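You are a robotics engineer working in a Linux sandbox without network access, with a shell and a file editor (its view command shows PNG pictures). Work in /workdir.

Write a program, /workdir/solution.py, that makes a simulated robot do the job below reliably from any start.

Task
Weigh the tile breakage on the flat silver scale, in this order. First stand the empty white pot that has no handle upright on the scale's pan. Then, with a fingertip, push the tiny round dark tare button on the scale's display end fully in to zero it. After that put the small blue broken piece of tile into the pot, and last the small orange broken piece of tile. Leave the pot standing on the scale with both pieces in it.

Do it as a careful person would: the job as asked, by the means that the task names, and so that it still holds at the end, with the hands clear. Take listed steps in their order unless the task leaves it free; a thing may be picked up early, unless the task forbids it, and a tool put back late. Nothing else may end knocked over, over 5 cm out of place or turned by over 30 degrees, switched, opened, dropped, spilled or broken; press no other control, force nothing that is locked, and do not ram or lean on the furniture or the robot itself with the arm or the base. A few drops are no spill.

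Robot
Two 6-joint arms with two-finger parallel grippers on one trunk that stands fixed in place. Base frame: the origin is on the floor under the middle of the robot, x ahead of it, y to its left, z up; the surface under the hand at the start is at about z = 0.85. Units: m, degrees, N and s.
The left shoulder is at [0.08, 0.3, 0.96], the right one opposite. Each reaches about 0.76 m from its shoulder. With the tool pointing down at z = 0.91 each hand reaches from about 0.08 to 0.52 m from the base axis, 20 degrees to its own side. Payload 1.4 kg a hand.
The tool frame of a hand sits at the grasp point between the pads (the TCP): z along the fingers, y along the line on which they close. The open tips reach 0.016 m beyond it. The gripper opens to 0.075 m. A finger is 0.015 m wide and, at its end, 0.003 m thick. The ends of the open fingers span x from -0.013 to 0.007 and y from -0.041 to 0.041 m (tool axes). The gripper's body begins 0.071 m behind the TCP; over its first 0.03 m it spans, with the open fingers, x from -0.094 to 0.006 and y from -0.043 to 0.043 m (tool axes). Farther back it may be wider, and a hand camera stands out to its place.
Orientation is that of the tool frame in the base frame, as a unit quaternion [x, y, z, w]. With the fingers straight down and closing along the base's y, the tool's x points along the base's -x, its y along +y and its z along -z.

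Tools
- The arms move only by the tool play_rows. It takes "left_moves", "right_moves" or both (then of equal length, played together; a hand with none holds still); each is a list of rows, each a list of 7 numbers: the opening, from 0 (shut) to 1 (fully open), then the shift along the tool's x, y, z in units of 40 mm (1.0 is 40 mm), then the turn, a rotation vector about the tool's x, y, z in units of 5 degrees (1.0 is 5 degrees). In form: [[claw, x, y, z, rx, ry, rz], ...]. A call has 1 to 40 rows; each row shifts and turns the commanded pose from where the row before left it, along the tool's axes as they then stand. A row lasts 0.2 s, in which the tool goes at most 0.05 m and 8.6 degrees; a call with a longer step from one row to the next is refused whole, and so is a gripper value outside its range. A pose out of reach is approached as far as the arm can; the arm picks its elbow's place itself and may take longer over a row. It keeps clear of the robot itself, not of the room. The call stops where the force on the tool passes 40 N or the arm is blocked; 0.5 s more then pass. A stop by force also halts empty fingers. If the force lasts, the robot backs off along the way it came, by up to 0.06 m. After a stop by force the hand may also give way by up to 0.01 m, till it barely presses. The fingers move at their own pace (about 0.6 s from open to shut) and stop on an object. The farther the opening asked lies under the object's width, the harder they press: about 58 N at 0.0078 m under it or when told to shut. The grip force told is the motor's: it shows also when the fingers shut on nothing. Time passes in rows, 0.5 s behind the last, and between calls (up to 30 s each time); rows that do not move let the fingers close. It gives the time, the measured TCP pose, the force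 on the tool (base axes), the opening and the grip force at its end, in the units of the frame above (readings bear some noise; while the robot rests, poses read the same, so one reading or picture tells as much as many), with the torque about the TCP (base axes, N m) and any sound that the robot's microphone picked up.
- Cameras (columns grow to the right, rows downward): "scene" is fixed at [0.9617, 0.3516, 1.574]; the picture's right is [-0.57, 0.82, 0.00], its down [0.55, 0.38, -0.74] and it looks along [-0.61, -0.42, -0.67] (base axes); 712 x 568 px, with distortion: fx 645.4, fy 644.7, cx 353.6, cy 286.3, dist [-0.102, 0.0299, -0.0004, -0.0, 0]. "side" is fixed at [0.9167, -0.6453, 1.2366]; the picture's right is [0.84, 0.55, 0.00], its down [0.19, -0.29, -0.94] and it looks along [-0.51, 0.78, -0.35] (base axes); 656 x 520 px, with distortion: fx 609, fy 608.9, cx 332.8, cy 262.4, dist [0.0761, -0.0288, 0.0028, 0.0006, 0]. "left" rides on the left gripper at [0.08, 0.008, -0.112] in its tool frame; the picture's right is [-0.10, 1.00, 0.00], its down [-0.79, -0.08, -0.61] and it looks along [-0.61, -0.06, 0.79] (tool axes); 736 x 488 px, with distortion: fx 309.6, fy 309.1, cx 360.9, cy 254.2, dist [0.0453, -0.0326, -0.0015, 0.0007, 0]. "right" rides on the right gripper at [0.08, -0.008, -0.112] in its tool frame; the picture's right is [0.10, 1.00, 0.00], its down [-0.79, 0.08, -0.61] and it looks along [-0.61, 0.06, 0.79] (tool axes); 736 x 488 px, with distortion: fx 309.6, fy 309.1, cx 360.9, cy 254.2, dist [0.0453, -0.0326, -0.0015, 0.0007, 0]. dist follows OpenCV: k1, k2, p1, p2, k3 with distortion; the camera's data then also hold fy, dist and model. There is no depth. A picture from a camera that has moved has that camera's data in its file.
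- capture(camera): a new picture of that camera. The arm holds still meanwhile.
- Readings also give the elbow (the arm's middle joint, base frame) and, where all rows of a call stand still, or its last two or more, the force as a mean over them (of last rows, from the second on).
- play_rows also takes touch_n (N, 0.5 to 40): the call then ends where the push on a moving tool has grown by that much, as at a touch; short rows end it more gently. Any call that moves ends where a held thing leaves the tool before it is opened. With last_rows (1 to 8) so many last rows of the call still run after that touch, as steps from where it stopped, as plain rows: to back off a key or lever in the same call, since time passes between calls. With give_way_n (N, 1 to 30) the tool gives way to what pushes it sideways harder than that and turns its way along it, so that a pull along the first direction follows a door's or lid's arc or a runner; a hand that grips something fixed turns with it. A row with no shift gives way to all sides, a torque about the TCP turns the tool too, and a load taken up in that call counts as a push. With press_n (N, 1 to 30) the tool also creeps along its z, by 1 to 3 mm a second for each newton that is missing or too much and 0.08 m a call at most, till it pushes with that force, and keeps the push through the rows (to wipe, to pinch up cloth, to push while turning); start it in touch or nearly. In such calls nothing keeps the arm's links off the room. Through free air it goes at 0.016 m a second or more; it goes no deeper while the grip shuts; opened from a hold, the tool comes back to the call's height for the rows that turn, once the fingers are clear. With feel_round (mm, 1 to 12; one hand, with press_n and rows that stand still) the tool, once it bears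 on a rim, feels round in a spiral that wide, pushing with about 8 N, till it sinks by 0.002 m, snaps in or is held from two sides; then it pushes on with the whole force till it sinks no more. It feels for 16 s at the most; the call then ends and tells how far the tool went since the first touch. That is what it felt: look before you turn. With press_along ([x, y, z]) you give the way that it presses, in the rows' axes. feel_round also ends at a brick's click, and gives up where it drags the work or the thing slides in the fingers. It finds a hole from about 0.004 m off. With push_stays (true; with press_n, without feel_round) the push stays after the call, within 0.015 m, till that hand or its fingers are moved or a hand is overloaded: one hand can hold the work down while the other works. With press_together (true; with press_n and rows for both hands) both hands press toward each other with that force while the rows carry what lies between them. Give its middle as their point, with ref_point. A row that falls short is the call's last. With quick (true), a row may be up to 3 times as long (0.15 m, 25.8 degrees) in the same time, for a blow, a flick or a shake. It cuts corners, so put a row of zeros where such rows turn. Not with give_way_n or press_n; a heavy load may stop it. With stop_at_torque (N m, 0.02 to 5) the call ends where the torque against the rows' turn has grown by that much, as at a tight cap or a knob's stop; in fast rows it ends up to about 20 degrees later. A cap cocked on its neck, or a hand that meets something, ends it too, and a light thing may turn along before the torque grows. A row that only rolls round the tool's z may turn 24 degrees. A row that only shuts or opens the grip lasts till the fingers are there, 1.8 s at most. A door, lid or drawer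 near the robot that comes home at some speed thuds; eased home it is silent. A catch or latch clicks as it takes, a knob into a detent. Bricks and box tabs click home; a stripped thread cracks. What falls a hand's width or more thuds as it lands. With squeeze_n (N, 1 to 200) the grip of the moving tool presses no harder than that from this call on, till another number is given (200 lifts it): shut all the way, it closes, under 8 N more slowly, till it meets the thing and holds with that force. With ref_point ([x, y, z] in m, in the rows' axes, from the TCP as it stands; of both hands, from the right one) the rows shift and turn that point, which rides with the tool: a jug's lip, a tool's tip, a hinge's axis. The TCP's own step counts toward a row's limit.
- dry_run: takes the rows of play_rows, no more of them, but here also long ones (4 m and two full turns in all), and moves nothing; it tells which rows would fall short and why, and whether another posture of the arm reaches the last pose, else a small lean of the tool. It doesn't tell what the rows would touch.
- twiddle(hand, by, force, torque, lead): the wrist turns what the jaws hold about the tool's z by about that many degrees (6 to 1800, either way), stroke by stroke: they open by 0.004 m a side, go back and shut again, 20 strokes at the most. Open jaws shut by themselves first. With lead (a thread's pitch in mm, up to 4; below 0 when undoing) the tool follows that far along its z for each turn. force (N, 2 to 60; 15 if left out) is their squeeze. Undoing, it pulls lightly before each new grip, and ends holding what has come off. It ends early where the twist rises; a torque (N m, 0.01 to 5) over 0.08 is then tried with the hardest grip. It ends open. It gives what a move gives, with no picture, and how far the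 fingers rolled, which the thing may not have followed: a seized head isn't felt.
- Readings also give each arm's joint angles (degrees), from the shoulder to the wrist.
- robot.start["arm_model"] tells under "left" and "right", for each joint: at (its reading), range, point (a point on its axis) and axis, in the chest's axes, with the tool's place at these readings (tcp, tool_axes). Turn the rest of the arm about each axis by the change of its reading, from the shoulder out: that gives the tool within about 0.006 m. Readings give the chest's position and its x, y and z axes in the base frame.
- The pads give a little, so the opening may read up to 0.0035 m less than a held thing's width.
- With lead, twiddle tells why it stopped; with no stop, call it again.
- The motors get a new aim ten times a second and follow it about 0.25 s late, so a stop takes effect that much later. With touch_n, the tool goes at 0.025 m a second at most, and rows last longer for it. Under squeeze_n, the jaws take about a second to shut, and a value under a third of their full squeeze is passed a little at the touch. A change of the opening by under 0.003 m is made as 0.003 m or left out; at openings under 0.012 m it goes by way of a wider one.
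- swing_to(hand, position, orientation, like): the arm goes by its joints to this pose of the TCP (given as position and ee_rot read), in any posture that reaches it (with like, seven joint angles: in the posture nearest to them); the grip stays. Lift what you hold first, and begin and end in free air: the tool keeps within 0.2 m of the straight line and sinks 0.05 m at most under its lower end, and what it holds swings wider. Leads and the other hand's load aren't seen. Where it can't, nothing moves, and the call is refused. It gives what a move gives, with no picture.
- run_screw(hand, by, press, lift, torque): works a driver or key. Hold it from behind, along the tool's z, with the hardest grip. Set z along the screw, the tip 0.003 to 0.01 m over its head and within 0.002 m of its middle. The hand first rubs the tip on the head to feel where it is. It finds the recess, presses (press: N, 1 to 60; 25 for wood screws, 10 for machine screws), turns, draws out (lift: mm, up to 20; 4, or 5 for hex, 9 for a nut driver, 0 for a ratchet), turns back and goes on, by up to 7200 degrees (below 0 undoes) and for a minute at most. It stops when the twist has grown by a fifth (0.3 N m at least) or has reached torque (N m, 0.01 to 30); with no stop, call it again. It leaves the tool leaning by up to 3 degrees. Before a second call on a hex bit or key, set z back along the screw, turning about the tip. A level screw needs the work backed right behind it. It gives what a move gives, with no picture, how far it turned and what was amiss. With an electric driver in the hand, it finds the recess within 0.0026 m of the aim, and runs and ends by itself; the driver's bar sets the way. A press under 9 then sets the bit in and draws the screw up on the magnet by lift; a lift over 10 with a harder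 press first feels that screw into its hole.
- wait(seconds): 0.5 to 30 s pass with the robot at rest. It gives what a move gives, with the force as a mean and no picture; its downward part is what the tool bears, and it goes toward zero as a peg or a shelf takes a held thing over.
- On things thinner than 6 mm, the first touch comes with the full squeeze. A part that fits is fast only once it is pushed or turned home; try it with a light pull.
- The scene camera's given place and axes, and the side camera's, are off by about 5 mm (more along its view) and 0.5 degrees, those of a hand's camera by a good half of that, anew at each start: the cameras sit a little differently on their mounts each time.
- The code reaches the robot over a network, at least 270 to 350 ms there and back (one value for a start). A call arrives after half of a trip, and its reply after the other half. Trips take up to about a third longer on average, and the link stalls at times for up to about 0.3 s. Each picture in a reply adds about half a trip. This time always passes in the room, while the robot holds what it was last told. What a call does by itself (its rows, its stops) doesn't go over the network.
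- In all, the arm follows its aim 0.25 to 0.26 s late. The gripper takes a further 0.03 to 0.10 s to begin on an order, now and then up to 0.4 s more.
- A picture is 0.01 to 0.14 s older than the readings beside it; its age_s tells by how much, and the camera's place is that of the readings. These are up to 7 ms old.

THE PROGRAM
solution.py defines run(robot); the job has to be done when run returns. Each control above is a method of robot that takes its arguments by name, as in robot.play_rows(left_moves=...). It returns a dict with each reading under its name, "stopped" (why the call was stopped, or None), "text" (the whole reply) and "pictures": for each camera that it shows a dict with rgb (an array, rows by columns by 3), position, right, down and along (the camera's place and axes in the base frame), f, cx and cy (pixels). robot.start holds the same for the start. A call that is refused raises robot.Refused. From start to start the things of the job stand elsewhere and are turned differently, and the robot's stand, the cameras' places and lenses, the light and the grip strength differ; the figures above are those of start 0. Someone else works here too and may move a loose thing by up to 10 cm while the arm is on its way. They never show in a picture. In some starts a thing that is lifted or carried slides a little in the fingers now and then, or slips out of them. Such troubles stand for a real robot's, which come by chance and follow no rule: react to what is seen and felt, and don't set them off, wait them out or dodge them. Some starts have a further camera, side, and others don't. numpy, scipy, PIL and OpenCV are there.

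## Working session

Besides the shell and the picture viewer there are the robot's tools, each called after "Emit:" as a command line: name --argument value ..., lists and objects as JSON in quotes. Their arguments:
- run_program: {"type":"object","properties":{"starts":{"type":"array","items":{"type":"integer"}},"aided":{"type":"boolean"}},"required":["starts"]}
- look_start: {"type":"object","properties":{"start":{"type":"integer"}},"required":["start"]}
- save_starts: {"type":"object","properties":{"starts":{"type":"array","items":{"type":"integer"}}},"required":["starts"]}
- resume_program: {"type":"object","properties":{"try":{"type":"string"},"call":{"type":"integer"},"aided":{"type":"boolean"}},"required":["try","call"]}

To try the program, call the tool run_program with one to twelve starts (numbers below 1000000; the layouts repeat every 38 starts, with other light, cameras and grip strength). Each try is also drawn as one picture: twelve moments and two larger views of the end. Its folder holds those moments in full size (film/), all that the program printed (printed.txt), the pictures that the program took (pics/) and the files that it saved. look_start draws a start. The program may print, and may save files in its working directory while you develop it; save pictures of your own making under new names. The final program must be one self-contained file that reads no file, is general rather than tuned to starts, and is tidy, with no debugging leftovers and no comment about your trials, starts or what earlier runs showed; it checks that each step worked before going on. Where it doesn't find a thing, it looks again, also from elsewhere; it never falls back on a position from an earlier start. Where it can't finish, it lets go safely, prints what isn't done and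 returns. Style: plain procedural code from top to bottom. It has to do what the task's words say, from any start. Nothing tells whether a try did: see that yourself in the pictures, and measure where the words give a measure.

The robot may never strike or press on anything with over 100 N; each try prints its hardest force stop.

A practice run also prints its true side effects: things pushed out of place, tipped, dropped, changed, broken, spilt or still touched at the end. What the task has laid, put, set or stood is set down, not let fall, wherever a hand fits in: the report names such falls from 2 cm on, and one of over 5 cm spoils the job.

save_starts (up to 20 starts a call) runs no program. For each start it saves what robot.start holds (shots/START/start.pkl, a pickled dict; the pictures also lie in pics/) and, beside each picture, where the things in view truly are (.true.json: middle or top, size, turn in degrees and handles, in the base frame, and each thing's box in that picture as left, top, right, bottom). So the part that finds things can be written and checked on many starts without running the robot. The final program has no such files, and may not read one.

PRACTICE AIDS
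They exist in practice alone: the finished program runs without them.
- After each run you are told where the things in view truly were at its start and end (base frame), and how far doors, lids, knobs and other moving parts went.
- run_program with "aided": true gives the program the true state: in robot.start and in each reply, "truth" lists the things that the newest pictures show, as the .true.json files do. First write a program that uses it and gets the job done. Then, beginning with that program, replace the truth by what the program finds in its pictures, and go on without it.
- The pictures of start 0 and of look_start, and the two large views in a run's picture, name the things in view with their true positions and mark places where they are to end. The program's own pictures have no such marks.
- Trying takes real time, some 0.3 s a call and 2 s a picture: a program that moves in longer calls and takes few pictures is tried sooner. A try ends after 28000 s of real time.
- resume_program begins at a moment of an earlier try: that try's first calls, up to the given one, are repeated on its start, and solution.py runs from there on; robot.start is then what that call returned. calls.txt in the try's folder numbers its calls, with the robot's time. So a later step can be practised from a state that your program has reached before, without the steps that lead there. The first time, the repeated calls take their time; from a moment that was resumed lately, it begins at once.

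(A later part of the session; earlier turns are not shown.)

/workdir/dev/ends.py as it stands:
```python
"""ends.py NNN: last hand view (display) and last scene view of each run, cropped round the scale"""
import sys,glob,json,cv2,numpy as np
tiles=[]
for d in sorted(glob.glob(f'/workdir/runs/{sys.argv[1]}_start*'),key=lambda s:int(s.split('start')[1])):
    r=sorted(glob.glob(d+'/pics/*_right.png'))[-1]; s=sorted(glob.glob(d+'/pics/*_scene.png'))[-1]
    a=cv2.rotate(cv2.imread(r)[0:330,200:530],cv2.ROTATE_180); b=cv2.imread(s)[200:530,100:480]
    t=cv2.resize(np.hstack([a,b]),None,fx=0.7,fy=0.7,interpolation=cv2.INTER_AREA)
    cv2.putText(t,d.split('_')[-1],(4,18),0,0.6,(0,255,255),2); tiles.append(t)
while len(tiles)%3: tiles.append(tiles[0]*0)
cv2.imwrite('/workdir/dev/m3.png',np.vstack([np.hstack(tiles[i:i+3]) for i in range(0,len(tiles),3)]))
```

View /workdir/dev/m3.png

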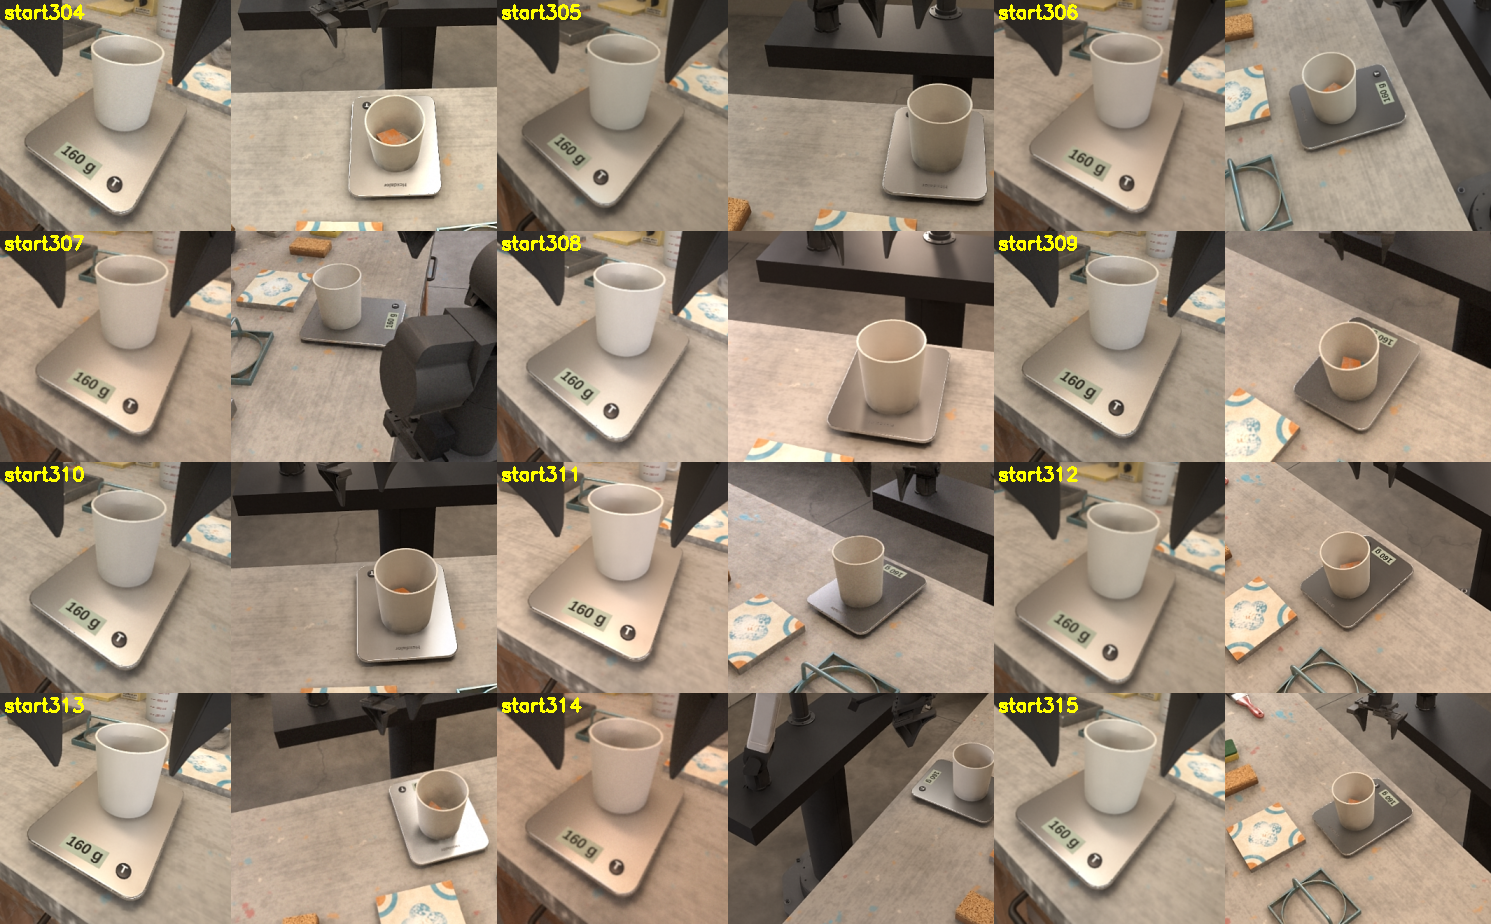

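View /workdir/runs/022_start311/film.png

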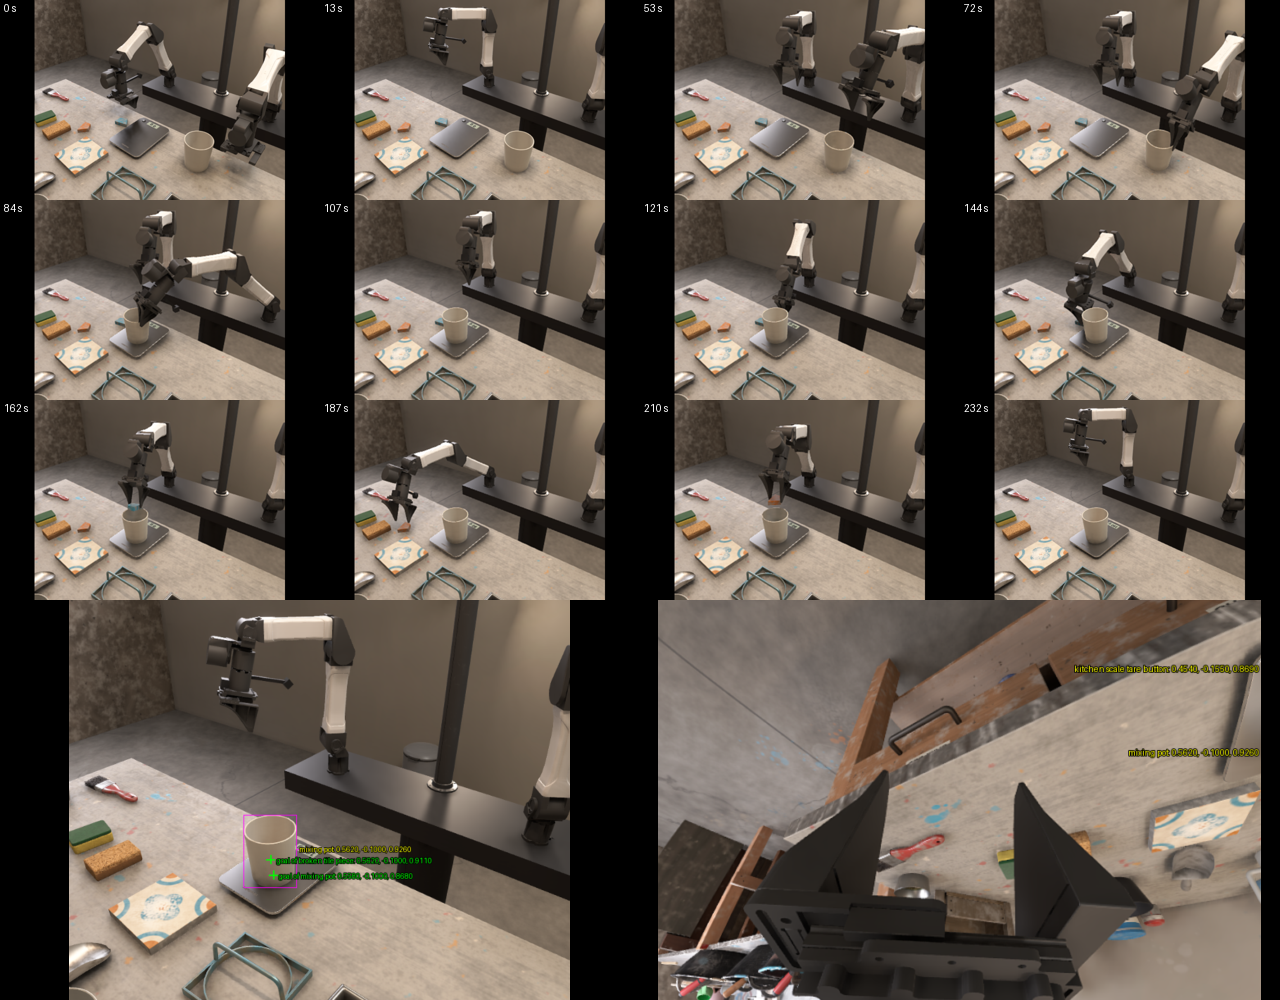

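Emit:
run_program --starts '[316,317,318,319,320,321,322,323,324,325,326,327]' --aided false

```text
start 316: the program ran to its end; ended at 255 s after 132 calls; force stops 0; side effects: none; picture: runs/023_start316/film.png
truly, at the start (base frame, m): mixing pot middle [0.465, 0.276, 0.908], turned 145.0 degrees; kitchen scale pan top [0.558, -0.05, 0.868], turned -90.0 degrees; kitchen scale tare button middle [0.454, -0.105, 0.869], slid to -0.0 (shut 0.0, open 0.002); broken tile piece middle [0.436, -0.236, 0.859], turned 21.0 degrees; broken tile piece middle [0.542, -0.298, 0.859], turned 68.0 degrees; kitchen scale middle [0.54, -0.05, 0.859], turned -90.0 degrees; sanding block middle [0.75, -0.37, 0.865], turned -5.0 degrees; cloth drawer middle [0.638, -0.07, 0.698], slid to 0.0 (shut 0.0, open 0.36); sample drawer middle [0.638, -0.54, 0.698], slid to 0.0 (shut 0.0, open 0.36); sponge middle [0.74, -0.5, 0.866]; flower tile middle [0.77, -0.15, 0.859], turned -92.0 degrees; tool drawer middle [0.638, 0.475, 0.698], slid to 0.0 (shut 0.0, open 0.36); paint brush middle [0.57, -0.7, 0.858], turned -85.0 degrees
truly, at the end (base frame, m): mixing pot middle [0.567, -0.05, 0.926], turned 115.0 degrees; kitchen scale pan top [0.558, -0.05, 0.868], turned -90.0 degrees; kitchen scale tare button middle [0.454, -0.105, 0.869], slid to -0.0 (shut 0.0, open 0.002); paint brush middle [0.57, -0.7, 0.858], turned -85.0 degrees
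truly, parts that move: kitchen scale tare button slides from 0 (shut) to 2 (open) mm: -0 at the start, -0 to 2 on the way, -0 at the end; cloth drawer slides from 0 (shut) to 360 (open) mm: 0 at the start, 0 to 0 on the way, 0 at the end; sample drawer slides from 0 (shut) to 360 (open) mm: 0 at the start, 0 to 0 on the way, 0 at the end; tool drawer slides from 0 (shut) to 360 (open) mm: 0 at the start, 0 to 0 on the way, 0 at the end
Setback: the pot is no longer where it was

start 317: the program ran to its end; ended at 223 s after 117 calls; force stops 0; side effects: none; picture: runs/023_start317/film.png
truly, at the start (base frame, m): mixing pot middle [0.564, 0.131, 0.908], turned 149.0 degrees; kitchen scale pan top [0.508, -0.1, 0.868], turned -90.0 degrees; kitchen scale tare button middle [0.404, -0.155, 0.869], slid to -0.0 (shut 0.0, open 0.002); broken tile piece middle [0.424, -0.3, 0.859], turned -150.0 degrees; broken tile piece middle [0.461, -0.403, 0.859], turned 59.0 degrees; kitchen scale middle [0.49, -0.1, 0.859], turned -90.0 degrees; tool drawer middle [0.588, 0.425, 0.698], slid to 0.0 (shut 0.0, open 0.36); cloth drawer middle [0.588, -0.12, 0.698], slid to 0.0 (shut 0.0, open 0.36); sanding block middle [0.7, -0.42, 0.865], turned -5.0 degrees; flower tile middle [0.72, -0.2, 0.859], turned -92.0 degrees; hand mould middle [0.74, 0.27, 0.867], turned -90.0 degrees; sponge middle [0.69, -0.55, 0.866]; unpressed blue-faced cake middle [0.72, 0.5, 0.863], turned -87.0 degrees; sample drawer middle [0.588, -0.59, 0.698], slid to 0.0 (shut 0.0, open 0.36); ring stencil middle [0.73, 0.05, 0.883], turned -86.0 degrees
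truly, at the end (base frame, m): mixing pot middle [0.512, -0.1, 0.926], turned 120.0 degrees; kitchen scale pan top [0.508, -0.1, 0.868], turned -90.0 degrees; kitchen scale tare button middle [0.404, -0.155, 0.869], slid to -0.0 (shut 0.0, open 0.002); kitchen scale middle [0.49, -0.1, 0.859], turned -90.0 degrees; paint brush middle [0.52, -0.75, 0.858], turned -85.0 degrees
truly, parts that move: kitchen scale tare button slides from 0 (shut) to 2 (open) mm: -0 at the start, -0 to 2 on the way, -0 at the end; tool drawer slides from 0 (shut) to 360 (open) mm: 0 at the start, 0 to 0 on the way, 0 at the end; cloth drawer slides from 0 (shut) to 360 (open) mm: 0 at the start, 0 to 0 on the way, 0 at the end; sample drawer slides from 0 (shut) to 360 (open) mm: 0 at the start, 0 to 0 on the way, 0 at the end

start 318: the program ran to its end; ended at 216 s after 120 calls; force stops 0; side effects: none; picture: runs/023_start318/film.png
truly, at the start (base frame, m): mixing pot middle [0.501, 0.267, 0.908], turned 2.0 degrees; kitchen scale pan top [0.558, -0.05, 0.868], turned -90.0 degrees; kitchen scale tare button middle [0.454, -0.105, 0.869], slid to -0.0 (shut 0.0, open 0.002); broken tile piece middle [0.573, -0.257, 0.859], turned -1.0 degrees; broken tile piece middle [0.595, -0.342, 0.859], turned 120.0 degrees; kitchen scale middle [0.54, -0.05, 0.859], turned -90.0 degrees; sanding block middle [0.75, -0.37, 0.865], turned -5.0 degrees; cloth drawer middle [0.638, -0.07, 0.698], slid to 0.0 (shut 0.0, open 0.36); sample drawer middle [0.638, -0.54, 0.698], slid to 0.0 (shut 0.0, open 0.36); sponge middle [0.74, -0.5, 0.866]; flower tile middle [0.77, -0.15, 0.859], turned -92.0 degrees; tool drawer middle [0.638, 0.475, 0.698], slid to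 0.0 (shut 0.0, open 0.36); paint brush middle [0.57, -0.7, 0.858], turned -85.0 degrees
truly, at the end (base frame, m): mixing pot middle [0.562, -0.051, 0.926], turned -37.0 degrees; kitchen scale tare button middle [0.454, -0.105, 0.869], slid to -0.0 (shut 0.0, open 0.002); paint brush middle [0.57, -0.7, 0.858], turned -85.0 degrees
truly, parts that move: kitchen scale tare button slides from 0 (shut) to 2 (open) mm: -0 at the start, -0 to 2 on the way, -0 at the end; cloth drawer slides from 0 (shut) to 360 (open) mm: 0 at the start, 0 to 0 on the way, 0 at the end; sample drawer slides from 0 (shut) to 360 (open) mm: 0 at the start, 0 to 0 on the way, 0 at the end; tool drawer slides from 0 (shut) to 360 (open) mm: 0 at the start, 0 to 0 on the way, 0 at the end

start 319: the program ran to its end; ended at 314 s after 166 calls; force stops 0; side effects: none; picture: runs/023_start319/film.png
truly, at the start (base frame, m): mixing pot middle [0.534, 0.271, 0.908], turned -140.0 degrees; kitchen scale pan top [0.608, 0.0, 0.868], turned -90.0 degrees; kitchen scale tare button middle [0.504, -0.055, 0.869], slid to -0.0 (shut 0.0, open 0.002); broken tile piece middle [0.541, -0.135, 0.859], turned -170.0 degrees; broken tile piece middle [0.584, -0.307, 0.859], turned -165.0 degrees; kitchen scale middle [0.59, 0.0, 0.859], turned -90.0 degrees; sample drawer middle [0.688, -0.49, 0.698], slid to 0.0 (shut 0.0, open 0.36); sanding block middle [0.8, -0.32, 0.865], turned -5.0 degrees; sponge middle [0.79, -0.45, 0.866]; paint brush middle [0.62, -0.65, 0.858], turned -85.0 degrees; cloth drawer middle [0.688, -0.02, 0.698], slid to 0.0 (shut 0.0, open 0.36)
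truly, at the end (base frame, m): mixing pot middle [0.619, 0.004, 0.926], turned -176.0 degrees; kitchen scale pan top [0.608, 0.0, 0.868], turned -90.0 degrees; kitchen scale tare button middle [0.504, -0.055, 0.869], slid to -0.0 (shut 0.0, open 0.002); broken tile piece middle [0.625, -0.007, 0.881], turned -152.0 degrees; broken tile piece middle [0.628, 0.014, 0.899], turned -73.0 degrees; paint brush middle [0.62, -0.65, 0.858], turned -85.0 degrees
truly, parts that move: kitchen scale tare button slides from 0 (shut) to 2 (open) mm: -0 at the start, -0 to 2 on the way, -0 at the end; sample drawer slides from 0 (shut) to 360 (open) mm: 0 at the start, 0 to 0 on the way, 0 at the end; cloth drawer slides from 0 (shut) to 360 (open) mm: 0 at the start, 0 to 0 on the way, 0 at the end; tool drawer slides from 0 (shut) to 360 (open) mm: 0 at the start, 0 to 0 on the way, 0 at the end
Setback: the pot is no longer where it was

start 320: the program ran to its end; ended at 216 s after 122 calls; force stops 0; side effects: none; picture: runs/023_start320/film.png
truly, at the start (base frame, m): mixing pot middle [0.582, 0.15, 0.908], turned -30.0 degrees; kitchen scale pan top [0.558, -0.05, 0.868], turned -90.0 degrees; kitchen scale tare button middle [0.454, -0.105, 0.869], slid to -0.0 (shut 0.0, open 0.002); broken tile piece middle [0.479, -0.213, 0.859], turned 83.0 degrees; broken tile piece middle [0.628, -0.28, 0.859], turned -168.0 degrees; kitchen scale middle [0.54, -0.05, 0.859], turned -90.0 degrees; tool drawer middle [0.638, 0.475, 0.698], slid to 0.0 (shut 0.0, open 0.36); sanding block middle [0.75, -0.37, 0.865], turned -5.0 degrees; cloth drawer middle [0.638, -0.07, 0.698], slid to 0.0 (shut 0.0, open 0.36); sample drawer middle [0.638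, -0.54, 0.698], slid to 0.0 (shut 0.0, open 0.36); hand mould middle [0.79, 0.32, 0.867], turned -90.0 degrees; sponge middle [0.74, -0.5, 0.866]; flower tile middle [0.77, -0.15, 0.859], turned -92.0 degrees; ring stencil middle [0.78, 0.1, 0.883], turned -86.0 degrees; paint brush middle [0.57, -0.7, 0.858], turned -85.0 degrees
truly, at the end (base frame, m): mixing pot middle [0.563, -0.05, 0.926], turned -54.0 degrees; kitchen scale pan top [0.558, -0.05, 0.868], turned -90.0 degrees; kitchen scale tare button middle [0.454, -0.105, 0.869], slid to -0.0 (shut 0.0, open 0.002); paint brush middle [0.57, -0.7, 0.858], turned -85.0 degrees
truly, parts that move: kitchen scale tare button slides from 0 (shut) to 2 (open) mm: -0 at the start, -0 to 2 on the way, -0 at the end; tool drawer slides from 0 (shut) to 360 (open) mm: 0 at the start, 0 to 0 on the way, 0 at the end; cloth drawer slides from 0 (shut) to 360 (open) mm: 0 at the start, 0 to 0 on the way, 0 at the end; sample drawer slides from 0 (shut) to 360 (open) mm: 0 at the start, 0 to 0 on the way, 0 at the end

start 321: the program ran to its end; ended at 239 s after 132 calls; force stops 0; side effects: none; picture: runs/023_start321/film.png
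truly, at the start (base frame, m): mixing pot middle [0.523, 0.214, 0.908], turned -88.0 degrees; kitchen scale pan top [0.608, -0.05, 0.868], turned -90.0 degrees; kitchen scale tare button middle [0.504, -0.105, 0.869], slid to -0.0 (shut 0.0, open 0.002); broken tile piece middle [0.531, -0.297, 0.859], turned -132.0 degrees; broken tile piece middle [0.688, -0.308, 0.859], turned 30.0 degrees; kitchen scale middle [0.59, -0.05, 0.859], turned -90.0 degrees; sanding block middle [0.8, -0.37, 0.865], turned -5.0 degrees; cloth drawer middle [0.688, -0.07, 0.698], slid to 0.0 (shut 0.0, open 0.36); sample drawer middle [0.688, -0.54, 0.698], slid to 0.0 (shut 0.0, open 0.36); sponge middle [0.79, -0.5, 0.866]; flower tile middle [0.82, -0.15, 0.859], turned -92.0 degrees
truly, at the end (base frame, m): mixing pot middle [0.615, -0.04, 0.926], turned -113.0 degrees; kitchen scale pan top [0.608, -0.05, 0.868], turned -90.0 degrees; kitchen scale tare button middle [0.504, -0.105, 0.869], slid to -0.0 (shut 0.0, open 0.002)
truly, parts that move: kitchen scale tare button slides from 0 (shut) to 2 (open) mm: -0 at the start, -0 to 2 on the way, -0 at the end; cloth drawer slides from 0 (shut) to 360 (open) mm: 0 at the start, 0 to 0 on the way, 0 at the end; sample drawer slides from 0 (shut) to 360 (open) mm: 0 at the start, 0 to 0 on the way, 0 at the end; tool drawer slides from 0 (shut) to 360 (open) mm: 0 at the start, 0 to 0 on the way, 0 at the end

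start 322: the program ran to its end; ended at 228 s after 124 calls; force stops 0; side effects: none; picture: runs/023_start322/film.png
truly, at the start (base frame, m): mixing pot middle [0.612, 0.123, 0.908], turned -118.0 degrees; kitchen scale pan top [0.558, -0.05, 0.868], turned -90.0 degrees; kitchen scale tare button middle [0.454, -0.105, 0.869], slid to -0.0 (shut 0.0, open 0.002); broken tile piece middle [0.508, -0.18, 0.859], turned -10.0 degrees; broken tile piece middle [0.627, -0.317, 0.859], turned 3.0 degrees; kitchen scale middle [0.54, -0.05, 0.859], turned -90.0 degrees; tool drawer middle [0.638, 0.475, 0.698], slid to 0.0 (shut 0.0, open 0.36); sanding block middle [0.75, -0.37, 0.865], turned -5.0 degrees; cloth drawer middle [0.638, -0.07, 0.698], slid to 0.0 (shut 0.0, open 0.36); sample drawer middle [0.638, -0.54, 0.698], slid to 0.0 (shut 0.0, open 0.36); hand mould middle [0.79, 0.32, 0.867], turned -90.0 degrees; sponge middle [0.74, -0.5, 0.866]; flower tile middle [0.77, -0.15, 0.859], turned -92.0 degrees; ring stencil middle [0.78, 0.1, 0.883], turned -86.0 degrees; paint brush middle [0.57, -0.7, 0.858], turned -85.0 degrees; unpressed blue-faced cake middle [0.77, 0.55, 0.863], turned -87.0 degrees
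truly, at the end (base frame, m): mixing pot middle [0.562, -0.046, 0.926], turned -140.0 degrees; kitchen scale tare button middle [0.454, -0.105, 0.869], slid to -0.0 (shut 0.0, open 0.002); paint brush middle [0.57, -0.7, 0.858], turned -85.0 degrees
truly, parts that move: kitchen scale tare button slides from 0 (shut) to 2 (open) mm: -0 at the start, -0 to 2 on the way, -0 at the end; tool drawer slides from 0 (shut) to 360 (open) mm: 0 at the start, 0 to 0 on the way, 0 at the end; cloth drawer slides from 0 (shut) to 360 (open) mm: 0 at the start, 0 to 0 on the way, 0 at the end; sample drawer slides from 0 (shut) to 360 (open) mm: 0 at the start, 0 to 0 on the way, 0 at the end

start 323: the program ran to its end; ended at 247 s after 137 calls; force stops 0; side effects: none; picture: runs/023_start323/film.png
truly, at the start (base frame, m): mixing pot middle [0.596, 0.229, 0.908], turned -69.0 degrees; kitchen scale pan top [0.608, -0.05, 0.868], turned -90.0 degrees; kitchen scale tare button middle [0.504, -0.105, 0.869], slid to -0.0 (shut 0.0, open 0.002); broken tile piece middle [0.578, -0.252, 0.859], turned 180.0 degrees; broken tile piece middle [0.688, -0.262, 0.859], turned 158.0 degrees; kitchen scale middle [0.59, -0.05, 0.859], turned -90.0 degrees; tool drawer middle [0.688, 0.475, 0.698], slid to 0.0 (shut 0.0, open 0.36); sanding block middle [0.8, -0.37, 0.865], turned -5.0 degrees; cloth drawer middle [0.688, -0.07, 0.698], slid to 0.0 (shut 0.0, open 0.36); sample drawer middle [0.688, -0.54, 0.698], slid to 0.0 (shut 0.0, open 0.36); sponge middle [0.79, -0.5, 0.866]; hand mould middle [0.84, 0.32, 0.867], turned -90.0 degrees; flower tile middle [0.82, -0.15, 0.859], turned -92.0 degrees
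truly, at the end (base frame, m): mixing pot middle [0.617, -0.049, 0.926], turned -116.0 degrees; kitchen scale tare button middle [0.504, -0.105, 0.869], slid to -0.0 (shut 0.0, open 0.002)
truly, parts that move: kitchen scale tare button slides from 0 (shut) to 2 (open) mm: -0 at the start, -0 to 2 on the way, -0 at the end; tool drawer slides from 0 (shut) to 360 (open) mm: 0 at the start, 0 to 0 on the way, 0 at the end; cloth drawer slides from 0 (shut) to 360 (open) mm: 0 at the start, 0 to 0 on the way, 0 at the end; sample drawer slides from 0 (shut) to 360 (open) mm: 0 at the start, 0 to 0 on the way, 0 at the end

start 324: the program ran to its end; ended at 249 s after 139 calls; force stops 0; side effects: none; picture: runs/023_start324/film.png
truly, at the start (base frame, m): mixing pot middle [0.429, 0.293, 0.908], turned 4.0 degrees; kitchen scale pan top [0.508, 0.0, 0.868], turned -90.0 degrees; kitchen scale tare button middle [0.404, -0.055, 0.869], slid to -0.0 (shut 0.0, open 0.002); broken tile piece middle [0.395, -0.174, 0.859], turned -107.0 degrees; broken tile piece middle [0.54, -0.219, 0.859], turned -145.0 degrees; hand mould middle [0.74, 0.37, 0.867], turned -90.0 degrees; ring stencil middle [0.73, 0.15, 0.883], turned -86.0 degrees; kitchen scale middle [0.49, 0.0, 0.859], turned -90.0 degrees; sanding block middle [0.7, -0.32, 0.865], turned -5.0 degrees; tool drawer middle [0.588, 0.525, 0.698], slid to 0.0 (shut 0.0, open 0.36); sample drawer middle [0.588, -0.49, 0.698], slid to 0.0 (shut 0.0, open 0.36); sponge middle [0.69, -0.45, 0.866]; unpressed blue-faced cake middle [0.72, 0.6, 0.863], turned -87.0 degrees; paint brush middle [0.52, -0.65, 0.858], turned -85.0 degrees; flower tile middle [0.72, -0.1, 0.859], turned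 -92.0 degrees; cloth drawer middle [0.588, -0.02, 0.698], slid to 0.0 (shut 0.0, open 0.36)
truly, at the end (base frame, m): mixing pot middle [0.511, 0.004, 0.926], turned -30.0 degrees; kitchen scale tare button middle [0.404, -0.055, 0.869], slid to -0.0 (shut 0.0, open 0.002); broken tile piece middle [0.512, 0.0, 0.899], turned -162.0 degrees; paint brush middle [0.52, -0.65, 0.858], turned -85.0 degrees
truly, parts that move: kitchen scale tare button slides from 0 (shut) to 2 (open) mm: -0 at the start, -0 to 2 on the way, -0 at the end; tool drawer slides from 0 (shut) to 360 (open) mm: 0 at the start, 0 to 0 on the way, 0 at the end; sample drawer slides from 0 (shut) to 360 (open) mm: 0 at the start, 0 to 0 on the way, 0 at the end; cloth drawer slides from 0 (shut) to 360 (open) mm: 0 at the start, 0 to 0 on the way, 0 at the end
Setback: the pot is no longer where it was

start 325: the program ran to its end; ended at 237 s after 128 calls; force stops 0; side effects: none; picture: runs/023_start325/film.png
truly, at the start (base frame, m): mixing pot middle [0.47, 0.301, 0.908], turned -158.0 degrees; kitchen scale pan top [0.558, 0.0, 0.868], turned -90.0 degrees; kitchen scale tare button middle [0.454, -0.055, 0.869], slid to -0.0 (shut 0.0, open 0.002); broken tile piece middle [0.435, -0.158, 0.859], turned -94.0 degrees; broken tile piece middle [0.514, -0.271, 0.859], turned 90.0 degrees; kitchen scale middle [0.54, 0.0, 0.859], turned -90.0 degrees; sanding block middle [0.75, -0.32, 0.865], turned -5.0 degrees; sample drawer middle [0.638, -0.49, 0.698], slid to 0.0 (shut 0.0, open 0.36); sponge middle [0.74, -0.45, 0.866]; paint brush middle [0.57, -0.65, 0.858], turned -85.0 degrees; cloth drawer middle [0.638, -0.02, 0.698], slid to 0.0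 (shut 0.0, open 0.36); flower tile middle [0.77, -0.1, 0.859], turned -92.0 degrees; tool drawer middle [0.638, 0.525, 0.698], slid to 0.0 (shut 0.0, open 0.36)
truly, at the end (base frame, m): mixing pot middle [0.56, 0.003, 0.926], turned 167.0 degrees; kitchen scale tare button middle [0.454, -0.055, 0.869], slid to -0.0 (shut 0.0, open 0.002); broken tile piece middle [0.565, 0.011, 0.899], turned 17.0 degrees; paint brush middle [0.57, -0.65, 0.858], turned -85.0 degrees
truly, parts that move: kitchen scale tare button slides from 0 (shut) to 2 (open) mm: -0 at the start, -0 to 2 on the way, -0 at the end; sample drawer slides from 0 (shut) to 360 (open) mm: 0 at the start, 0 to 0 on the way, 0 at the end; cloth drawer slides from 0 (shut) to 360 (open) mm: 0 at the start, 0 to 0 on the way, 0 at the end; tool drawer slides from 0 (shut) to 360 (open) mm: 0 at the start, 0 to 0 on the way, 0 at the end

start 326: the program ran to its end; ended at 240 s after 129 calls; force stops 0; side effects: none; picture: runs/023_start326/film.png
truly, at the start (base frame, m): mixing pot middle [0.446, 0.213, 0.908], turned -167.0 degrees; kitchen scale pan top [0.508, -0.05, 0.868], turned -90.0 degrees; kitchen scale tare button middle [0.404, -0.105, 0.869], slid to -0.0 (shut 0.0, open 0.002); broken tile piece middle [0.442, -0.202, 0.859], turned 103.0 degrees; broken tile piece middle [0.506, -0.361, 0.859], turned -29.0 degrees; hand mould middle [0.74, 0.32, 0.867], turned -90.0 degrees; kitchen scale middle [0.49, -0.05, 0.859], turned -90.0 degrees; ring stencil middle [0.73, 0.1, 0.883], turned -86.0 degrees; sanding block middle [0.7, -0.37, 0.865], turned -5.0 degrees; unpressed blue-faced cake middle [0.72, 0.55, 0.863], turned -87.0 degrees; cloth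 drawer middle [0.588, -0.07, 0.698], slid to 0.0 (shut 0.0, open 0.36); sponge middle [0.69, -0.5, 0.866]; flower tile middle [0.72, -0.15, 0.859], turned -92.0 degrees; sample drawer middle [0.588, -0.54, 0.698], slid to 0.0 (shut 0.0, open 0.36); paint brush middle [0.52, -0.7, 0.858], turned -85.0 degrees
truly, at the end (base frame, m): mixing pot middle [0.513, -0.05, 0.926], turned 160.0 degrees; kitchen scale pan top [0.508, -0.05, 0.868], turned -90.0 degrees; kitchen scale tare button middle [0.404, -0.105, 0.869], slid to -0.0 (shut 0.0, open 0.002); broken tile piece middle [0.519, -0.063, 0.881], turned -151.0 degrees; broken tile piece middle [0.509, -0.043, 0.899], turned 38.0 degrees; paint brush middle [0.52, -0.7, 0.858], turned -85.0 degrees
truly, parts that move: kitchen scale tare button slides from 0 (shut) to 2 (open) mm: -0 at the start, -0 to 2 on the way, -0 at the end; cloth drawer slides from 0 (shut) to 360 (open) mm: 0 at the start, 0 to 0 on the way, 0 at the end; sample drawer slides from 0 (shut) to 360 (open) mm: 0 at the start, 0 to 0 on the way, 0 at the end; tool drawer slides from 0 (shut) to 360 (open) mm: 0 at the start, 0 to 0 on the way, 0 at the end

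start 327: the program ran to its end; ended at 229 s after 122 calls; force stops 0; side effects: none; picture: runs/023_start327/film.png
truly, at the start (base frame, m): mixing pot middle [0.51, 0.237, 0.908], turned -65.0 degrees; kitchen scale pan top [0.558, -0.05, 0.868], turned -90.0 degrees; kitchen scale tare button middle [0.454, -0.105, 0.869], slid to -0.0 (shut 0.0, open 0.002); broken tile piece middle [0.573, -0.195, 0.859], turned -80.0 degrees; broken tile piece middle [0.644, -0.293, 0.859], turned -67.0 degrees; kitchen scale middle [0.54, -0.05, 0.859], turned -90.0 degrees; sanding block middle [0.75, -0.37, 0.865], turned -5.0 degrees; cloth drawer middle [0.638, -0.07, 0.698], slid to 0.0 (shut 0.0, open 0.36); sample drawer middle [0.638, -0.54, 0.698], slid to 0.0 (shut 0.0, open 0.36); sponge middle [0.74, -0.5, 0.866]; flower tile middle [0.77, -0.15, 0.859], turned -92.0 degrees; tool drawer middle [0.638, 0.475, 0.698], slid to 0.0 (shut 0.0, open 0.36); paint brush middle [0.57, -0.7, 0.858], turned -85.0 degrees
truly, at the end (base frame, m): mixing pot middle [0.559, -0.05, 0.926], turned -98.0 degrees; kitchen scale pan top [0.558, -0.05, 0.868], turned -90.0 degrees; kitchen scale tare button middle [0.454, -0.105, 0.869], slid to -0.0 (shut 0.0, open 0.002); paint brush middle [0.57, -0.7, 0.858], turned -85.0 degrees
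truly, parts that move: kitchen scale tare button slides from 0 (shut) to 2 (open) mm: -0 at the start, -0 to 2 on the way, -0 at the end; cloth drawer slides from 0 (shut) to 360 (open) mm: 0 at the start, 0 to 0 on the way, 0 at the end; sample drawer slides from 0 (shut) to 360 (open) mm: 0 at the start, 0 to 0 on the way, 0 at the end; tool drawer slides from 0 (shut) to 360 (open) mm: 0 at the start, 0 to 0 on the way, 0 at the end
```

```bash
cd /workdir && python3 dev/ends.py 023 && for d in runs/023_*; do echo $d $(cat $d/printed.txt | wc -l); done; sed -n 1,12p runs/023_start316/calls.txt | cut -c1-200
```

```text
runs/023_start316 1
runs/023_start317 0
runs/023_start318 0
runs/023_start319 1
runs/023_start320 0
runs/023_start321 0
runs/023_start322 0
runs/023_start323 0
runs/023_start324 1
runs/023_start325 0
runs/023_start326 0
runs/023_start327 0
1 1.4 s play_rows
2 3.8 s play_rows
3 5.3 s play_rows
4 7.7 s play_rows
5 10.0 s play_rows
6 12.4 s play_rows
7 12.9 s capture
8 13.4 s capture
9 45.0 s play_rows
10 45.3 s capture
11 47.5 s capture
12 51.9 s play_rows
```

View /workdir/dev/m3.png

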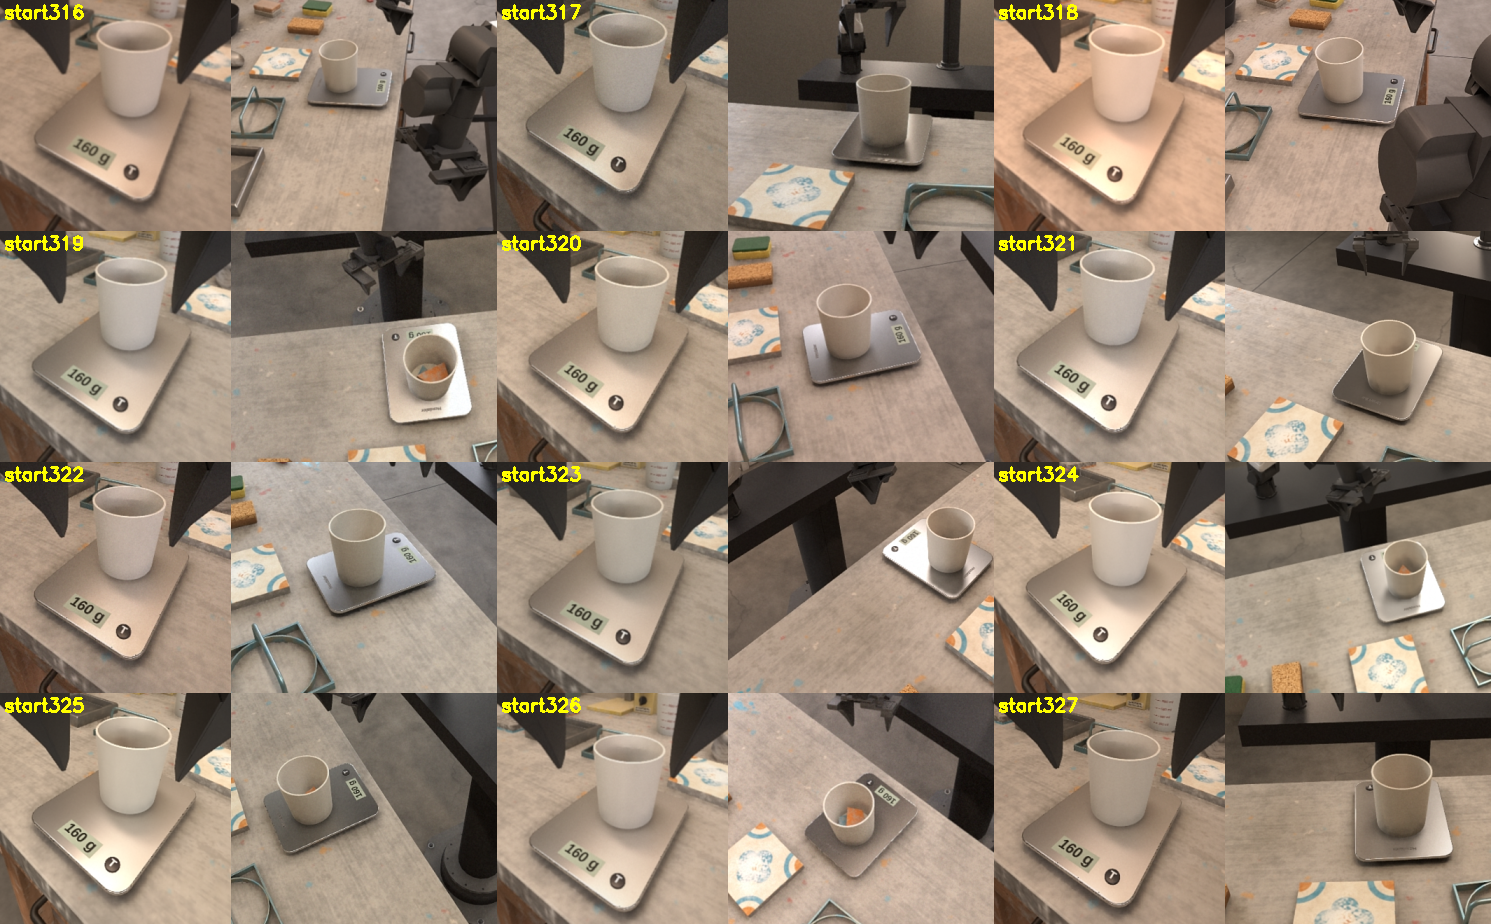

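Emit:
run_program --starts '[328,329,330,331,332,333,334]' --aided false

```text
start 328: the program ran to its end; ended at 228 s after 136 calls; force stops 0; side effects: none; picture: runs/024_start328/film.png
truly, at the start (base frame, m): mixing pot middle [0.507, 0.268, 0.908], turned 38.0 degrees; kitchen scale pan top [0.558, 0.0, 0.868], turned -90.0 degrees; kitchen scale tare button middle [0.454, -0.055, 0.869], slid to -0.0 (shut 0.0, open 0.002); broken tile piece middle [0.456, -0.143, 0.859], turned -1.0 degrees; broken tile piece middle [0.601, -0.192, 0.859], turned -2.0 degrees; kitchen scale middle [0.54, 0.0, 0.859], turned -90.0 degrees; sanding block middle [0.75, -0.32, 0.865], turned -5.0 degrees; sample drawer middle [0.638, -0.49, 0.698], slid to 0.0 (shut 0.0, open 0.36); sponge middle [0.74, -0.45, 0.866]; paint brush middle [0.57, -0.65, 0.858], turned -85.0 degrees; cloth drawer middle [0.638, -0.02, 0.698], slid to 0.0 (shut 0.0, open 0.36); flower tile middle [0.77, -0.1, 0.859], turned -92.0 degrees; tool drawer middle [0.638, 0.525, 0.698], slid to 0.0 (shut 0.0, open 0.36)
truly, at the end (base frame, m): mixing pot middle [0.561, 0.006, 0.926], turned 12.0 degrees; kitchen scale pan top [0.558, 0.0, 0.868], turned -90.0 degrees; kitchen scale tare button middle [0.454, -0.055, 0.869], slid to -0.0 (shut 0.0, open 0.002); broken tile piece middle [0.569, 0.019, 0.881], turned -12.0 degrees; broken tile piece middle [0.556, 0.006, 0.899], turned 54.0 degrees; paint brush middle [0.57, -0.65, 0.858], turned -85.0 degrees
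truly, parts that move: kitchen scale tare button slides from 0 (shut) to 2 (open) mm: -0 at the start, -0 to 2 on the way, -0 at the end; sample drawer slides from 0 (shut) to 360 (open) mm: 0 at the start, 0 to 0 on the way, 0 at the end; cloth drawer slides from 0 (shut) to 360 (open) mm: 0 at the start, 0 to 0 on the way, 0 at the end; tool drawer slides from 0 (shut) to 360 (open) mm: 0 at the start, 0 to 0 on the way, 0 at the end
Setback: the pot is no longer where it was

start 329: the program ran to its end; ended at 281 s after 166 calls; force stops 0; side effects: none; picture: runs/024_start329/film.png
truly, at the start (base frame, m): mixing pot middle [0.508, 0.264, 0.908], turned 137.0 degrees; kitchen scale pan top [0.558, 0.0, 0.868], turned -90.0 degrees; kitchen scale tare button middle [0.454, -0.055, 0.869], slid to -0.0 (shut 0.0, open 0.002); broken tile piece middle [0.499, -0.164, 0.859], turned -86.0 degrees; broken tile piece middle [0.614, -0.248, 0.859], turned -19.0 degrees; kitchen scale middle [0.54, 0.0, 0.859], turned -90.0 degrees; sanding block middle [0.75, -0.32, 0.865], turned -5.0 degrees; sample drawer middle [0.638, -0.49, 0.698], slid to 0.0 (shut 0.0, open 0.36); sponge middle [0.74, -0.45, 0.866]; paint brush middle [0.57, -0.65, 0.858], turned -85.0 degrees; cloth drawer middle [0.638, -0.02, 0.698], slid to 0.0 (shut 0.0, open 0.36); flower tile middle [0.77, -0.1, 0.859], turned -92.0 degrees
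truly, at the end (base frame, m): mixing pot middle [0.574, 0.006, 0.926], turned 105.0 degrees; kitchen scale tare button middle [0.454, -0.055, 0.869], slid to -0.0 (shut 0.0, open 0.002); broken tile piece middle [0.576, 0.005, 0.881], turned -136.0 degrees; broken tile piece middle [0.572, 0.009, 0.899], turned 39.0 degrees; paint brush middle [0.57, -0.65, 0.858], turned -85.0 degrees
truly, parts that move: kitchen scale tare button slides from 0 (shut) to 2 (open) mm: -0 at the start, -0 to 2 on the way, -0 at the end; sample drawer slides from 0 (shut) to 360 (open) mm: 0 at the start, 0 to 0 on the way, 0 at the end; cloth drawer slides from 0 (shut) to 360 (open) mm: 0 at the start, 0 to 0 on the way, 0 at the end; tool drawer slides from 0 (shut) to 360 (open) mm: 0 at the start, 0 to 0 on the way, 0 at the end
Setback: the pot is no longer where it was

start 330: the program ran to its end; ended at 208 s after 122 calls; force stops 0; side effects: none; picture: runs/024_start330/film.png
truly, at the start (base frame, m): mixing pot middle [0.588, 0.158, 0.908], turned 56.0 degrees; kitchen scale pan top [0.558, -0.05, 0.868], turned -90.0 degrees; kitchen scale tare button middle [0.454, -0.105, 0.869], slid to -0.0 (shut 0.0, open 0.002); broken tile piece middle [0.573, -0.216, 0.859], turned -153.0 degrees; broken tile piece middle [0.632, -0.301, 0.859], turned 168.0 degrees; kitchen scale middle [0.54, -0.05, 0.859], turned -90.0 degrees; tool drawer middle [0.638, 0.475, 0.698], slid to 0.0 (shut 0.0, open 0.36); sanding block middle [0.75, -0.37, 0.865], turned -5.0 degrees; cloth drawer middle [0.638, -0.07, 0.698], slid to 0.0 (shut 0.0, open 0.36); sample drawer middle [0.638, -0.54, 0.698], slid to 0.0 (shut 0.0, open 0.36); hand mould middle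 [0.79, 0.32, 0.867], turned -90.0 degrees; sponge middle [0.74, -0.5, 0.866]; flower tile middle [0.77, -0.15, 0.859], turned -92.0 degrees; ring stencil middle [0.78, 0.1, 0.883], turned -86.0 degrees; paint brush middle [0.57, -0.7, 0.858], turned -85.0 degrees
truly, at the end (base frame, m): mixing pot middle [0.564, -0.048, 0.926], turned 35.0 degrees; kitchen scale tare button middle [0.454, -0.105, 0.869], slid to -0.0 (shut 0.0, open 0.002); broken tile piece middle [0.561, -0.052, 0.899], turned -155.0 degrees; paint brush middle [0.57, -0.7, 0.858], turned -85.0 degrees
truly, parts that move: kitchen scale tare button slides from 0 (shut) to 2 (open) mm: -0 at the start, -0 to 2 on the way, -0 at the end; tool drawer slides from 0 (shut) to 360 (open) mm: 0 at the start, 0 to 0 on the way, 0 at the end; cloth drawer slides from 0 (shut) to 360 (open) mm: 0 at the start, 0 to 0 on the way, 0 at the end; sample drawer slides from 0 (shut) to 360 (open) mm: 0 at the start, 0 to 0 on the way, 0 at the end

start 331: the program ran to its end; ended at 216 s after 129 calls; force stops 0; side effects: none; picture: runs/024_start331/film.png
truly, at the start (base frame, m): mixing pot middle [0.529, 0.113, 0.908], turned 6.0 degrees; kitchen scale pan top [0.558, -0.05, 0.868], turned -90.0 degrees; kitchen scale tare button middle [0.454, -0.105, 0.869], slid to -0.0 (shut 0.0, open 0.002); broken tile piece middle [0.44, -0.292, 0.859], turned -164.0 degrees; broken tile piece middle [0.554, -0.353, 0.859], turned -144.0 degrees; kitchen scale middle [0.54, -0.05, 0.859], turned -90.0 degrees; tool drawer middle [0.638, 0.475, 0.698], slid to 0.0 (shut 0.0, open 0.36); sanding block middle [0.75, -0.37, 0.865], turned -5.0 degrees; cloth drawer middle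 [0.638, -0.07, 0.698], slid to 0.0 (shut 0.0, open 0.36); sample drawer middle [0.638, -0.54, 0.698], slid to 0.0 (shut 0.0, open 0.36); hand mould middle [0.79, 0.32, 0.867], turned -90.0 degrees; sponge middle [0.74, -0.5, 0.866]; flower tile middle [0.77, -0.15, 0.859], turned -92.0 degrees; ring stencil middle [0.78, 0.1, 0.883], turned -86.0 degrees; paint brush middle [0.57, -0.7, 0.858], turned -85.0 degrees; unpressed blue-faced cake middle [0.77, 0.55, 0.863], turned -87.0 degrees
truly, at the end (base frame, m): mixing pot middle [0.567, -0.05, 0.926], turned -10.0 degrees; kitchen scale pan top [0.558, -0.05, 0.868], turned -90.0 degrees; kitchen scale tare button middle [0.454, -0.105, 0.869], slid to -0.0 (shut 0.0, open 0.002); broken tile piece middle [0.567, -0.054, 0.899], turned -161.0 degrees; paint brush middle [0.57, -0.7, 0.858], turned -85.0 degrees
truly, parts that move: kitchen scale tare button slides from 0 (shut) to 2 (open) mm: -0 at the start, -0 to 2 on the way, -0 at the end; tool drawer slides from 0 (shut) to 360 (open) mm: 0 at the start, 0 to 0 on the way, 0 at the end; cloth drawer slides from 0 (shut) to 360 (open) mm: 0 at the start, 0 to 0 on the way, 0 at the end; sample drawer slides from 0 (shut) to 360 (open) mm: 0 at the start, 0 to 0 on the way, 0 at the end

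start 332: the program ran to its end; ended at 217 s after 127 calls; force stops 0; side effects: none; picture: runs/024_start332/film.png
truly, at the start (base frame, m): mixing pot middle [0.512, 0.228, 0.908], turned 13.0 degrees; kitchen scale pan top [0.558, 0.0, 0.868], turned -90.0 degrees; kitchen scale tare button middle [0.454, -0.055, 0.869], slid to -0.0 (shut 0.0, open 0.002); broken tile piece middle [0.509, -0.149, 0.859], turned 18.0 degrees; broken tile piece middle [0.554, -0.26, 0.859], turned -17.0 degrees; kitchen scale middle [0.54, 0.0, 0.859], turned -90.0 degrees; sanding block middle [0.75, -0.32, 0.865], turned -5.0 degrees; sample drawer middle [0.638, -0.49, 0.698], slid to 0.0 (shut 0.0, open 0.36); sponge middle [0.74, -0.45, 0.866]; paint brush middle [0.57, -0.65, 0.858], turned -85.0 degrees; cloth drawer middle [0.638, -0.02, 0.698], slid to 0.0 (shut 0.0, open 0.36); flower tile middle [0.77, -0.1, 0.859], turned -92.0 degrees; tool drawer middle [0.638, 0.525, 0.698], slid to 0.0 (shut 0.0, open 0.36)
truly, at the end (base frame, m): mixing pot middle [0.565, 0.005, 0.926], turned -15.0 degrees; kitchen scale pan top [0.558, 0.0, 0.868], turned -90.0 degrees; kitchen scale tare button middle [0.454, -0.055, 0.869], slid to -0.0 (shut 0.0, open 0.002); broken tile piece middle [0.567, 0.004, 0.899], turned 12.0 degrees; paint brush middle [0.57, -0.65, 0.858], turned -85.0 degrees
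truly, parts that move: kitchen scale tare button slides from 0 (shut) to 2 (open) mm: -0 at the start, -0 to 2 on the way, -0 at the end; sample drawer slides from 0 (shut) to 360 (open) mm: 0 at the start, 0 to 0 on the way, 0 at the end; cloth drawer slides from 0 (shut) to 360 (open) mm: 0 at the start, 0 to 0 on the way, 0 at the end; tool drawer slides from 0 (shut) to 360 (open) mm: 0 at the start, 0 to 0 on the way, 0 at the end

start 333: the program ran to its end; ended at 205 s after 117 calls; force stops 0; side effects: none; picture: runs/024_start333/film.png
truly, at the start (base frame, m): mixing pot middle [0.467, 0.214, 0.908], turned 137.0 degrees; kitchen scale pan top [0.558, -0.05, 0.868], turned -90.0 degrees; kitchen scale tare button middle [0.454, -0.105, 0.869], slid to -0.0 (shut 0.0, open 0.002); broken tile piece middle [0.509, -0.199, 0.859], turned -112.0 degrees; broken tile piece middle [0.605, -0.368, 0.859], turned 99.0 degrees; kitchen scale middle [0.54, -0.05, 0.859], turned -90.0 degrees; sanding block middle [0.75, -0.37, 0.865], turned -5.0 degrees; cloth drawer middle [0.638, -0.07, 0.698], slid to 0.0 (shut 0.0, open 0.36); sample drawer middle [0.638, -0.54, 0.698], slid to 0.0 (shut 0.0, open 0.36); sponge middle [0.74, -0.5, 0.866]; flower tile middle [0.77, -0.15, 0.859], turned -92.0 degrees; tool drawer middle [0.638, 0.475, 0.698], slid to 0.0 (shut 0.0, open 0.36); paint brush middle [0.57, -0.7, 0.858], turned -85.0 degrees
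truly, at the end (base frame, m): mixing pot middle [0.557, -0.047, 0.926], turned 106.0 degrees; kitchen scale pan top [0.558, -0.05, 0.868], turned -90.0 degrees; kitchen scale tare button middle [0.454, -0.105, 0.869], slid to -0.0 (shut 0.0, open 0.002); broken tile piece middle [0.554, -0.051, 0.899], turned 177.0 degrees; paint brush middle [0.57, -0.7, 0.858], turned -85.0 degrees
truly, parts that move: kitchen scale tare button slides from 0 (shut) to 2 (open) mm: -0 at the start, -0 to 2 on the way, -0 at the end; cloth drawer slides from 0 (shut) to 360 (open) mm: 0 at the start, 0 to 0 on the way, 0 at the end; sample drawer slides from 0 (shut) to 360 (open) mm: 0 at the start, 0 to 0 on the way, 0 at the end; tool drawer slides from 0 (shut) to 360 (open) mm: 0 at the start, 0 to 0 on the way, 0 at the end

start 334: the program ran to its end; ended at 274 s after 159 calls; force stops 0; side effects: none; picture: runs/024_start334/film.png
truly, at the start (base frame, m): mixing pot middle [0.453, 0.28, 0.908], turned -97.0 degrees; kitchen scale pan top [0.508, -0.05, 0.868], turned -90.0 degrees; kitchen scale tare button middle [0.404, -0.105, 0.869], slid to -0.0 (shut 0.0, open 0.002); broken tile piece middle [0.42, -0.18, 0.859], turned -174.0 degrees; broken tile piece middle [0.543, -0.344, 0.859], turned -100.0 degrees; kitchen scale middle [0.49, -0.05, 0.859], turned -90.0 degrees; sanding block middle [0.7, -0.37, 0.865], turned -5.0 degrees; tool drawer middle [0.588, 0.475, 0.698], slid to 0.0 (shut 0.0, open 0.36); cloth drawer middle [0.588, -0.07, 0.698], slid to 0.0 (shut 0.0, open 0.36); sponge middle [0.69, -0.5, 0.866]; flower tile middle [0.72, -0.15, 0.859], turned -92.0 degrees; sample drawer middle [0.588, -0.54, 0.698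], slid to 0.0 (shut 0.0, open 0.36); paint brush middle [0.52, -0.7, 0.858], turned -85.0 degrees
truly, at the end (base frame, m): mixing pot middle [0.516, -0.048, 0.926], turned -139.0 degrees; kitchen scale tare button middle [0.404, -0.105, 0.869], slid to -0.0 (shut 0.0, open 0.002); broken tile piece middle [0.513, -0.055, 0.881], turned -164.0 degrees; broken tile piece middle [0.516, -0.046, 0.899], turned -164.0 degrees; paint brush middle [0.52, -0.7, 0.858], turned -85.0 degrees
truly, parts that move: kitchen scale tare button slides from 0 (shut) to 2 (open) mm: -0 at the start, -0 to 2 on the way, -0 at the end; tool drawer slides from 0 (shut) to 360 (open) mm: 0 at the start, 0 to 0 on the way, 0 at the end; cloth drawer slides from 0 (shut) to 360 (open) mm: 0 at the start, 0 to 0 on the way, 0 at the end; sample drawer slides from 0 (shut) to 360 (open) mm: 0 at the start, 0 to 0 on the way, 0 at the end
Setback: the pot is no longer where it was
```

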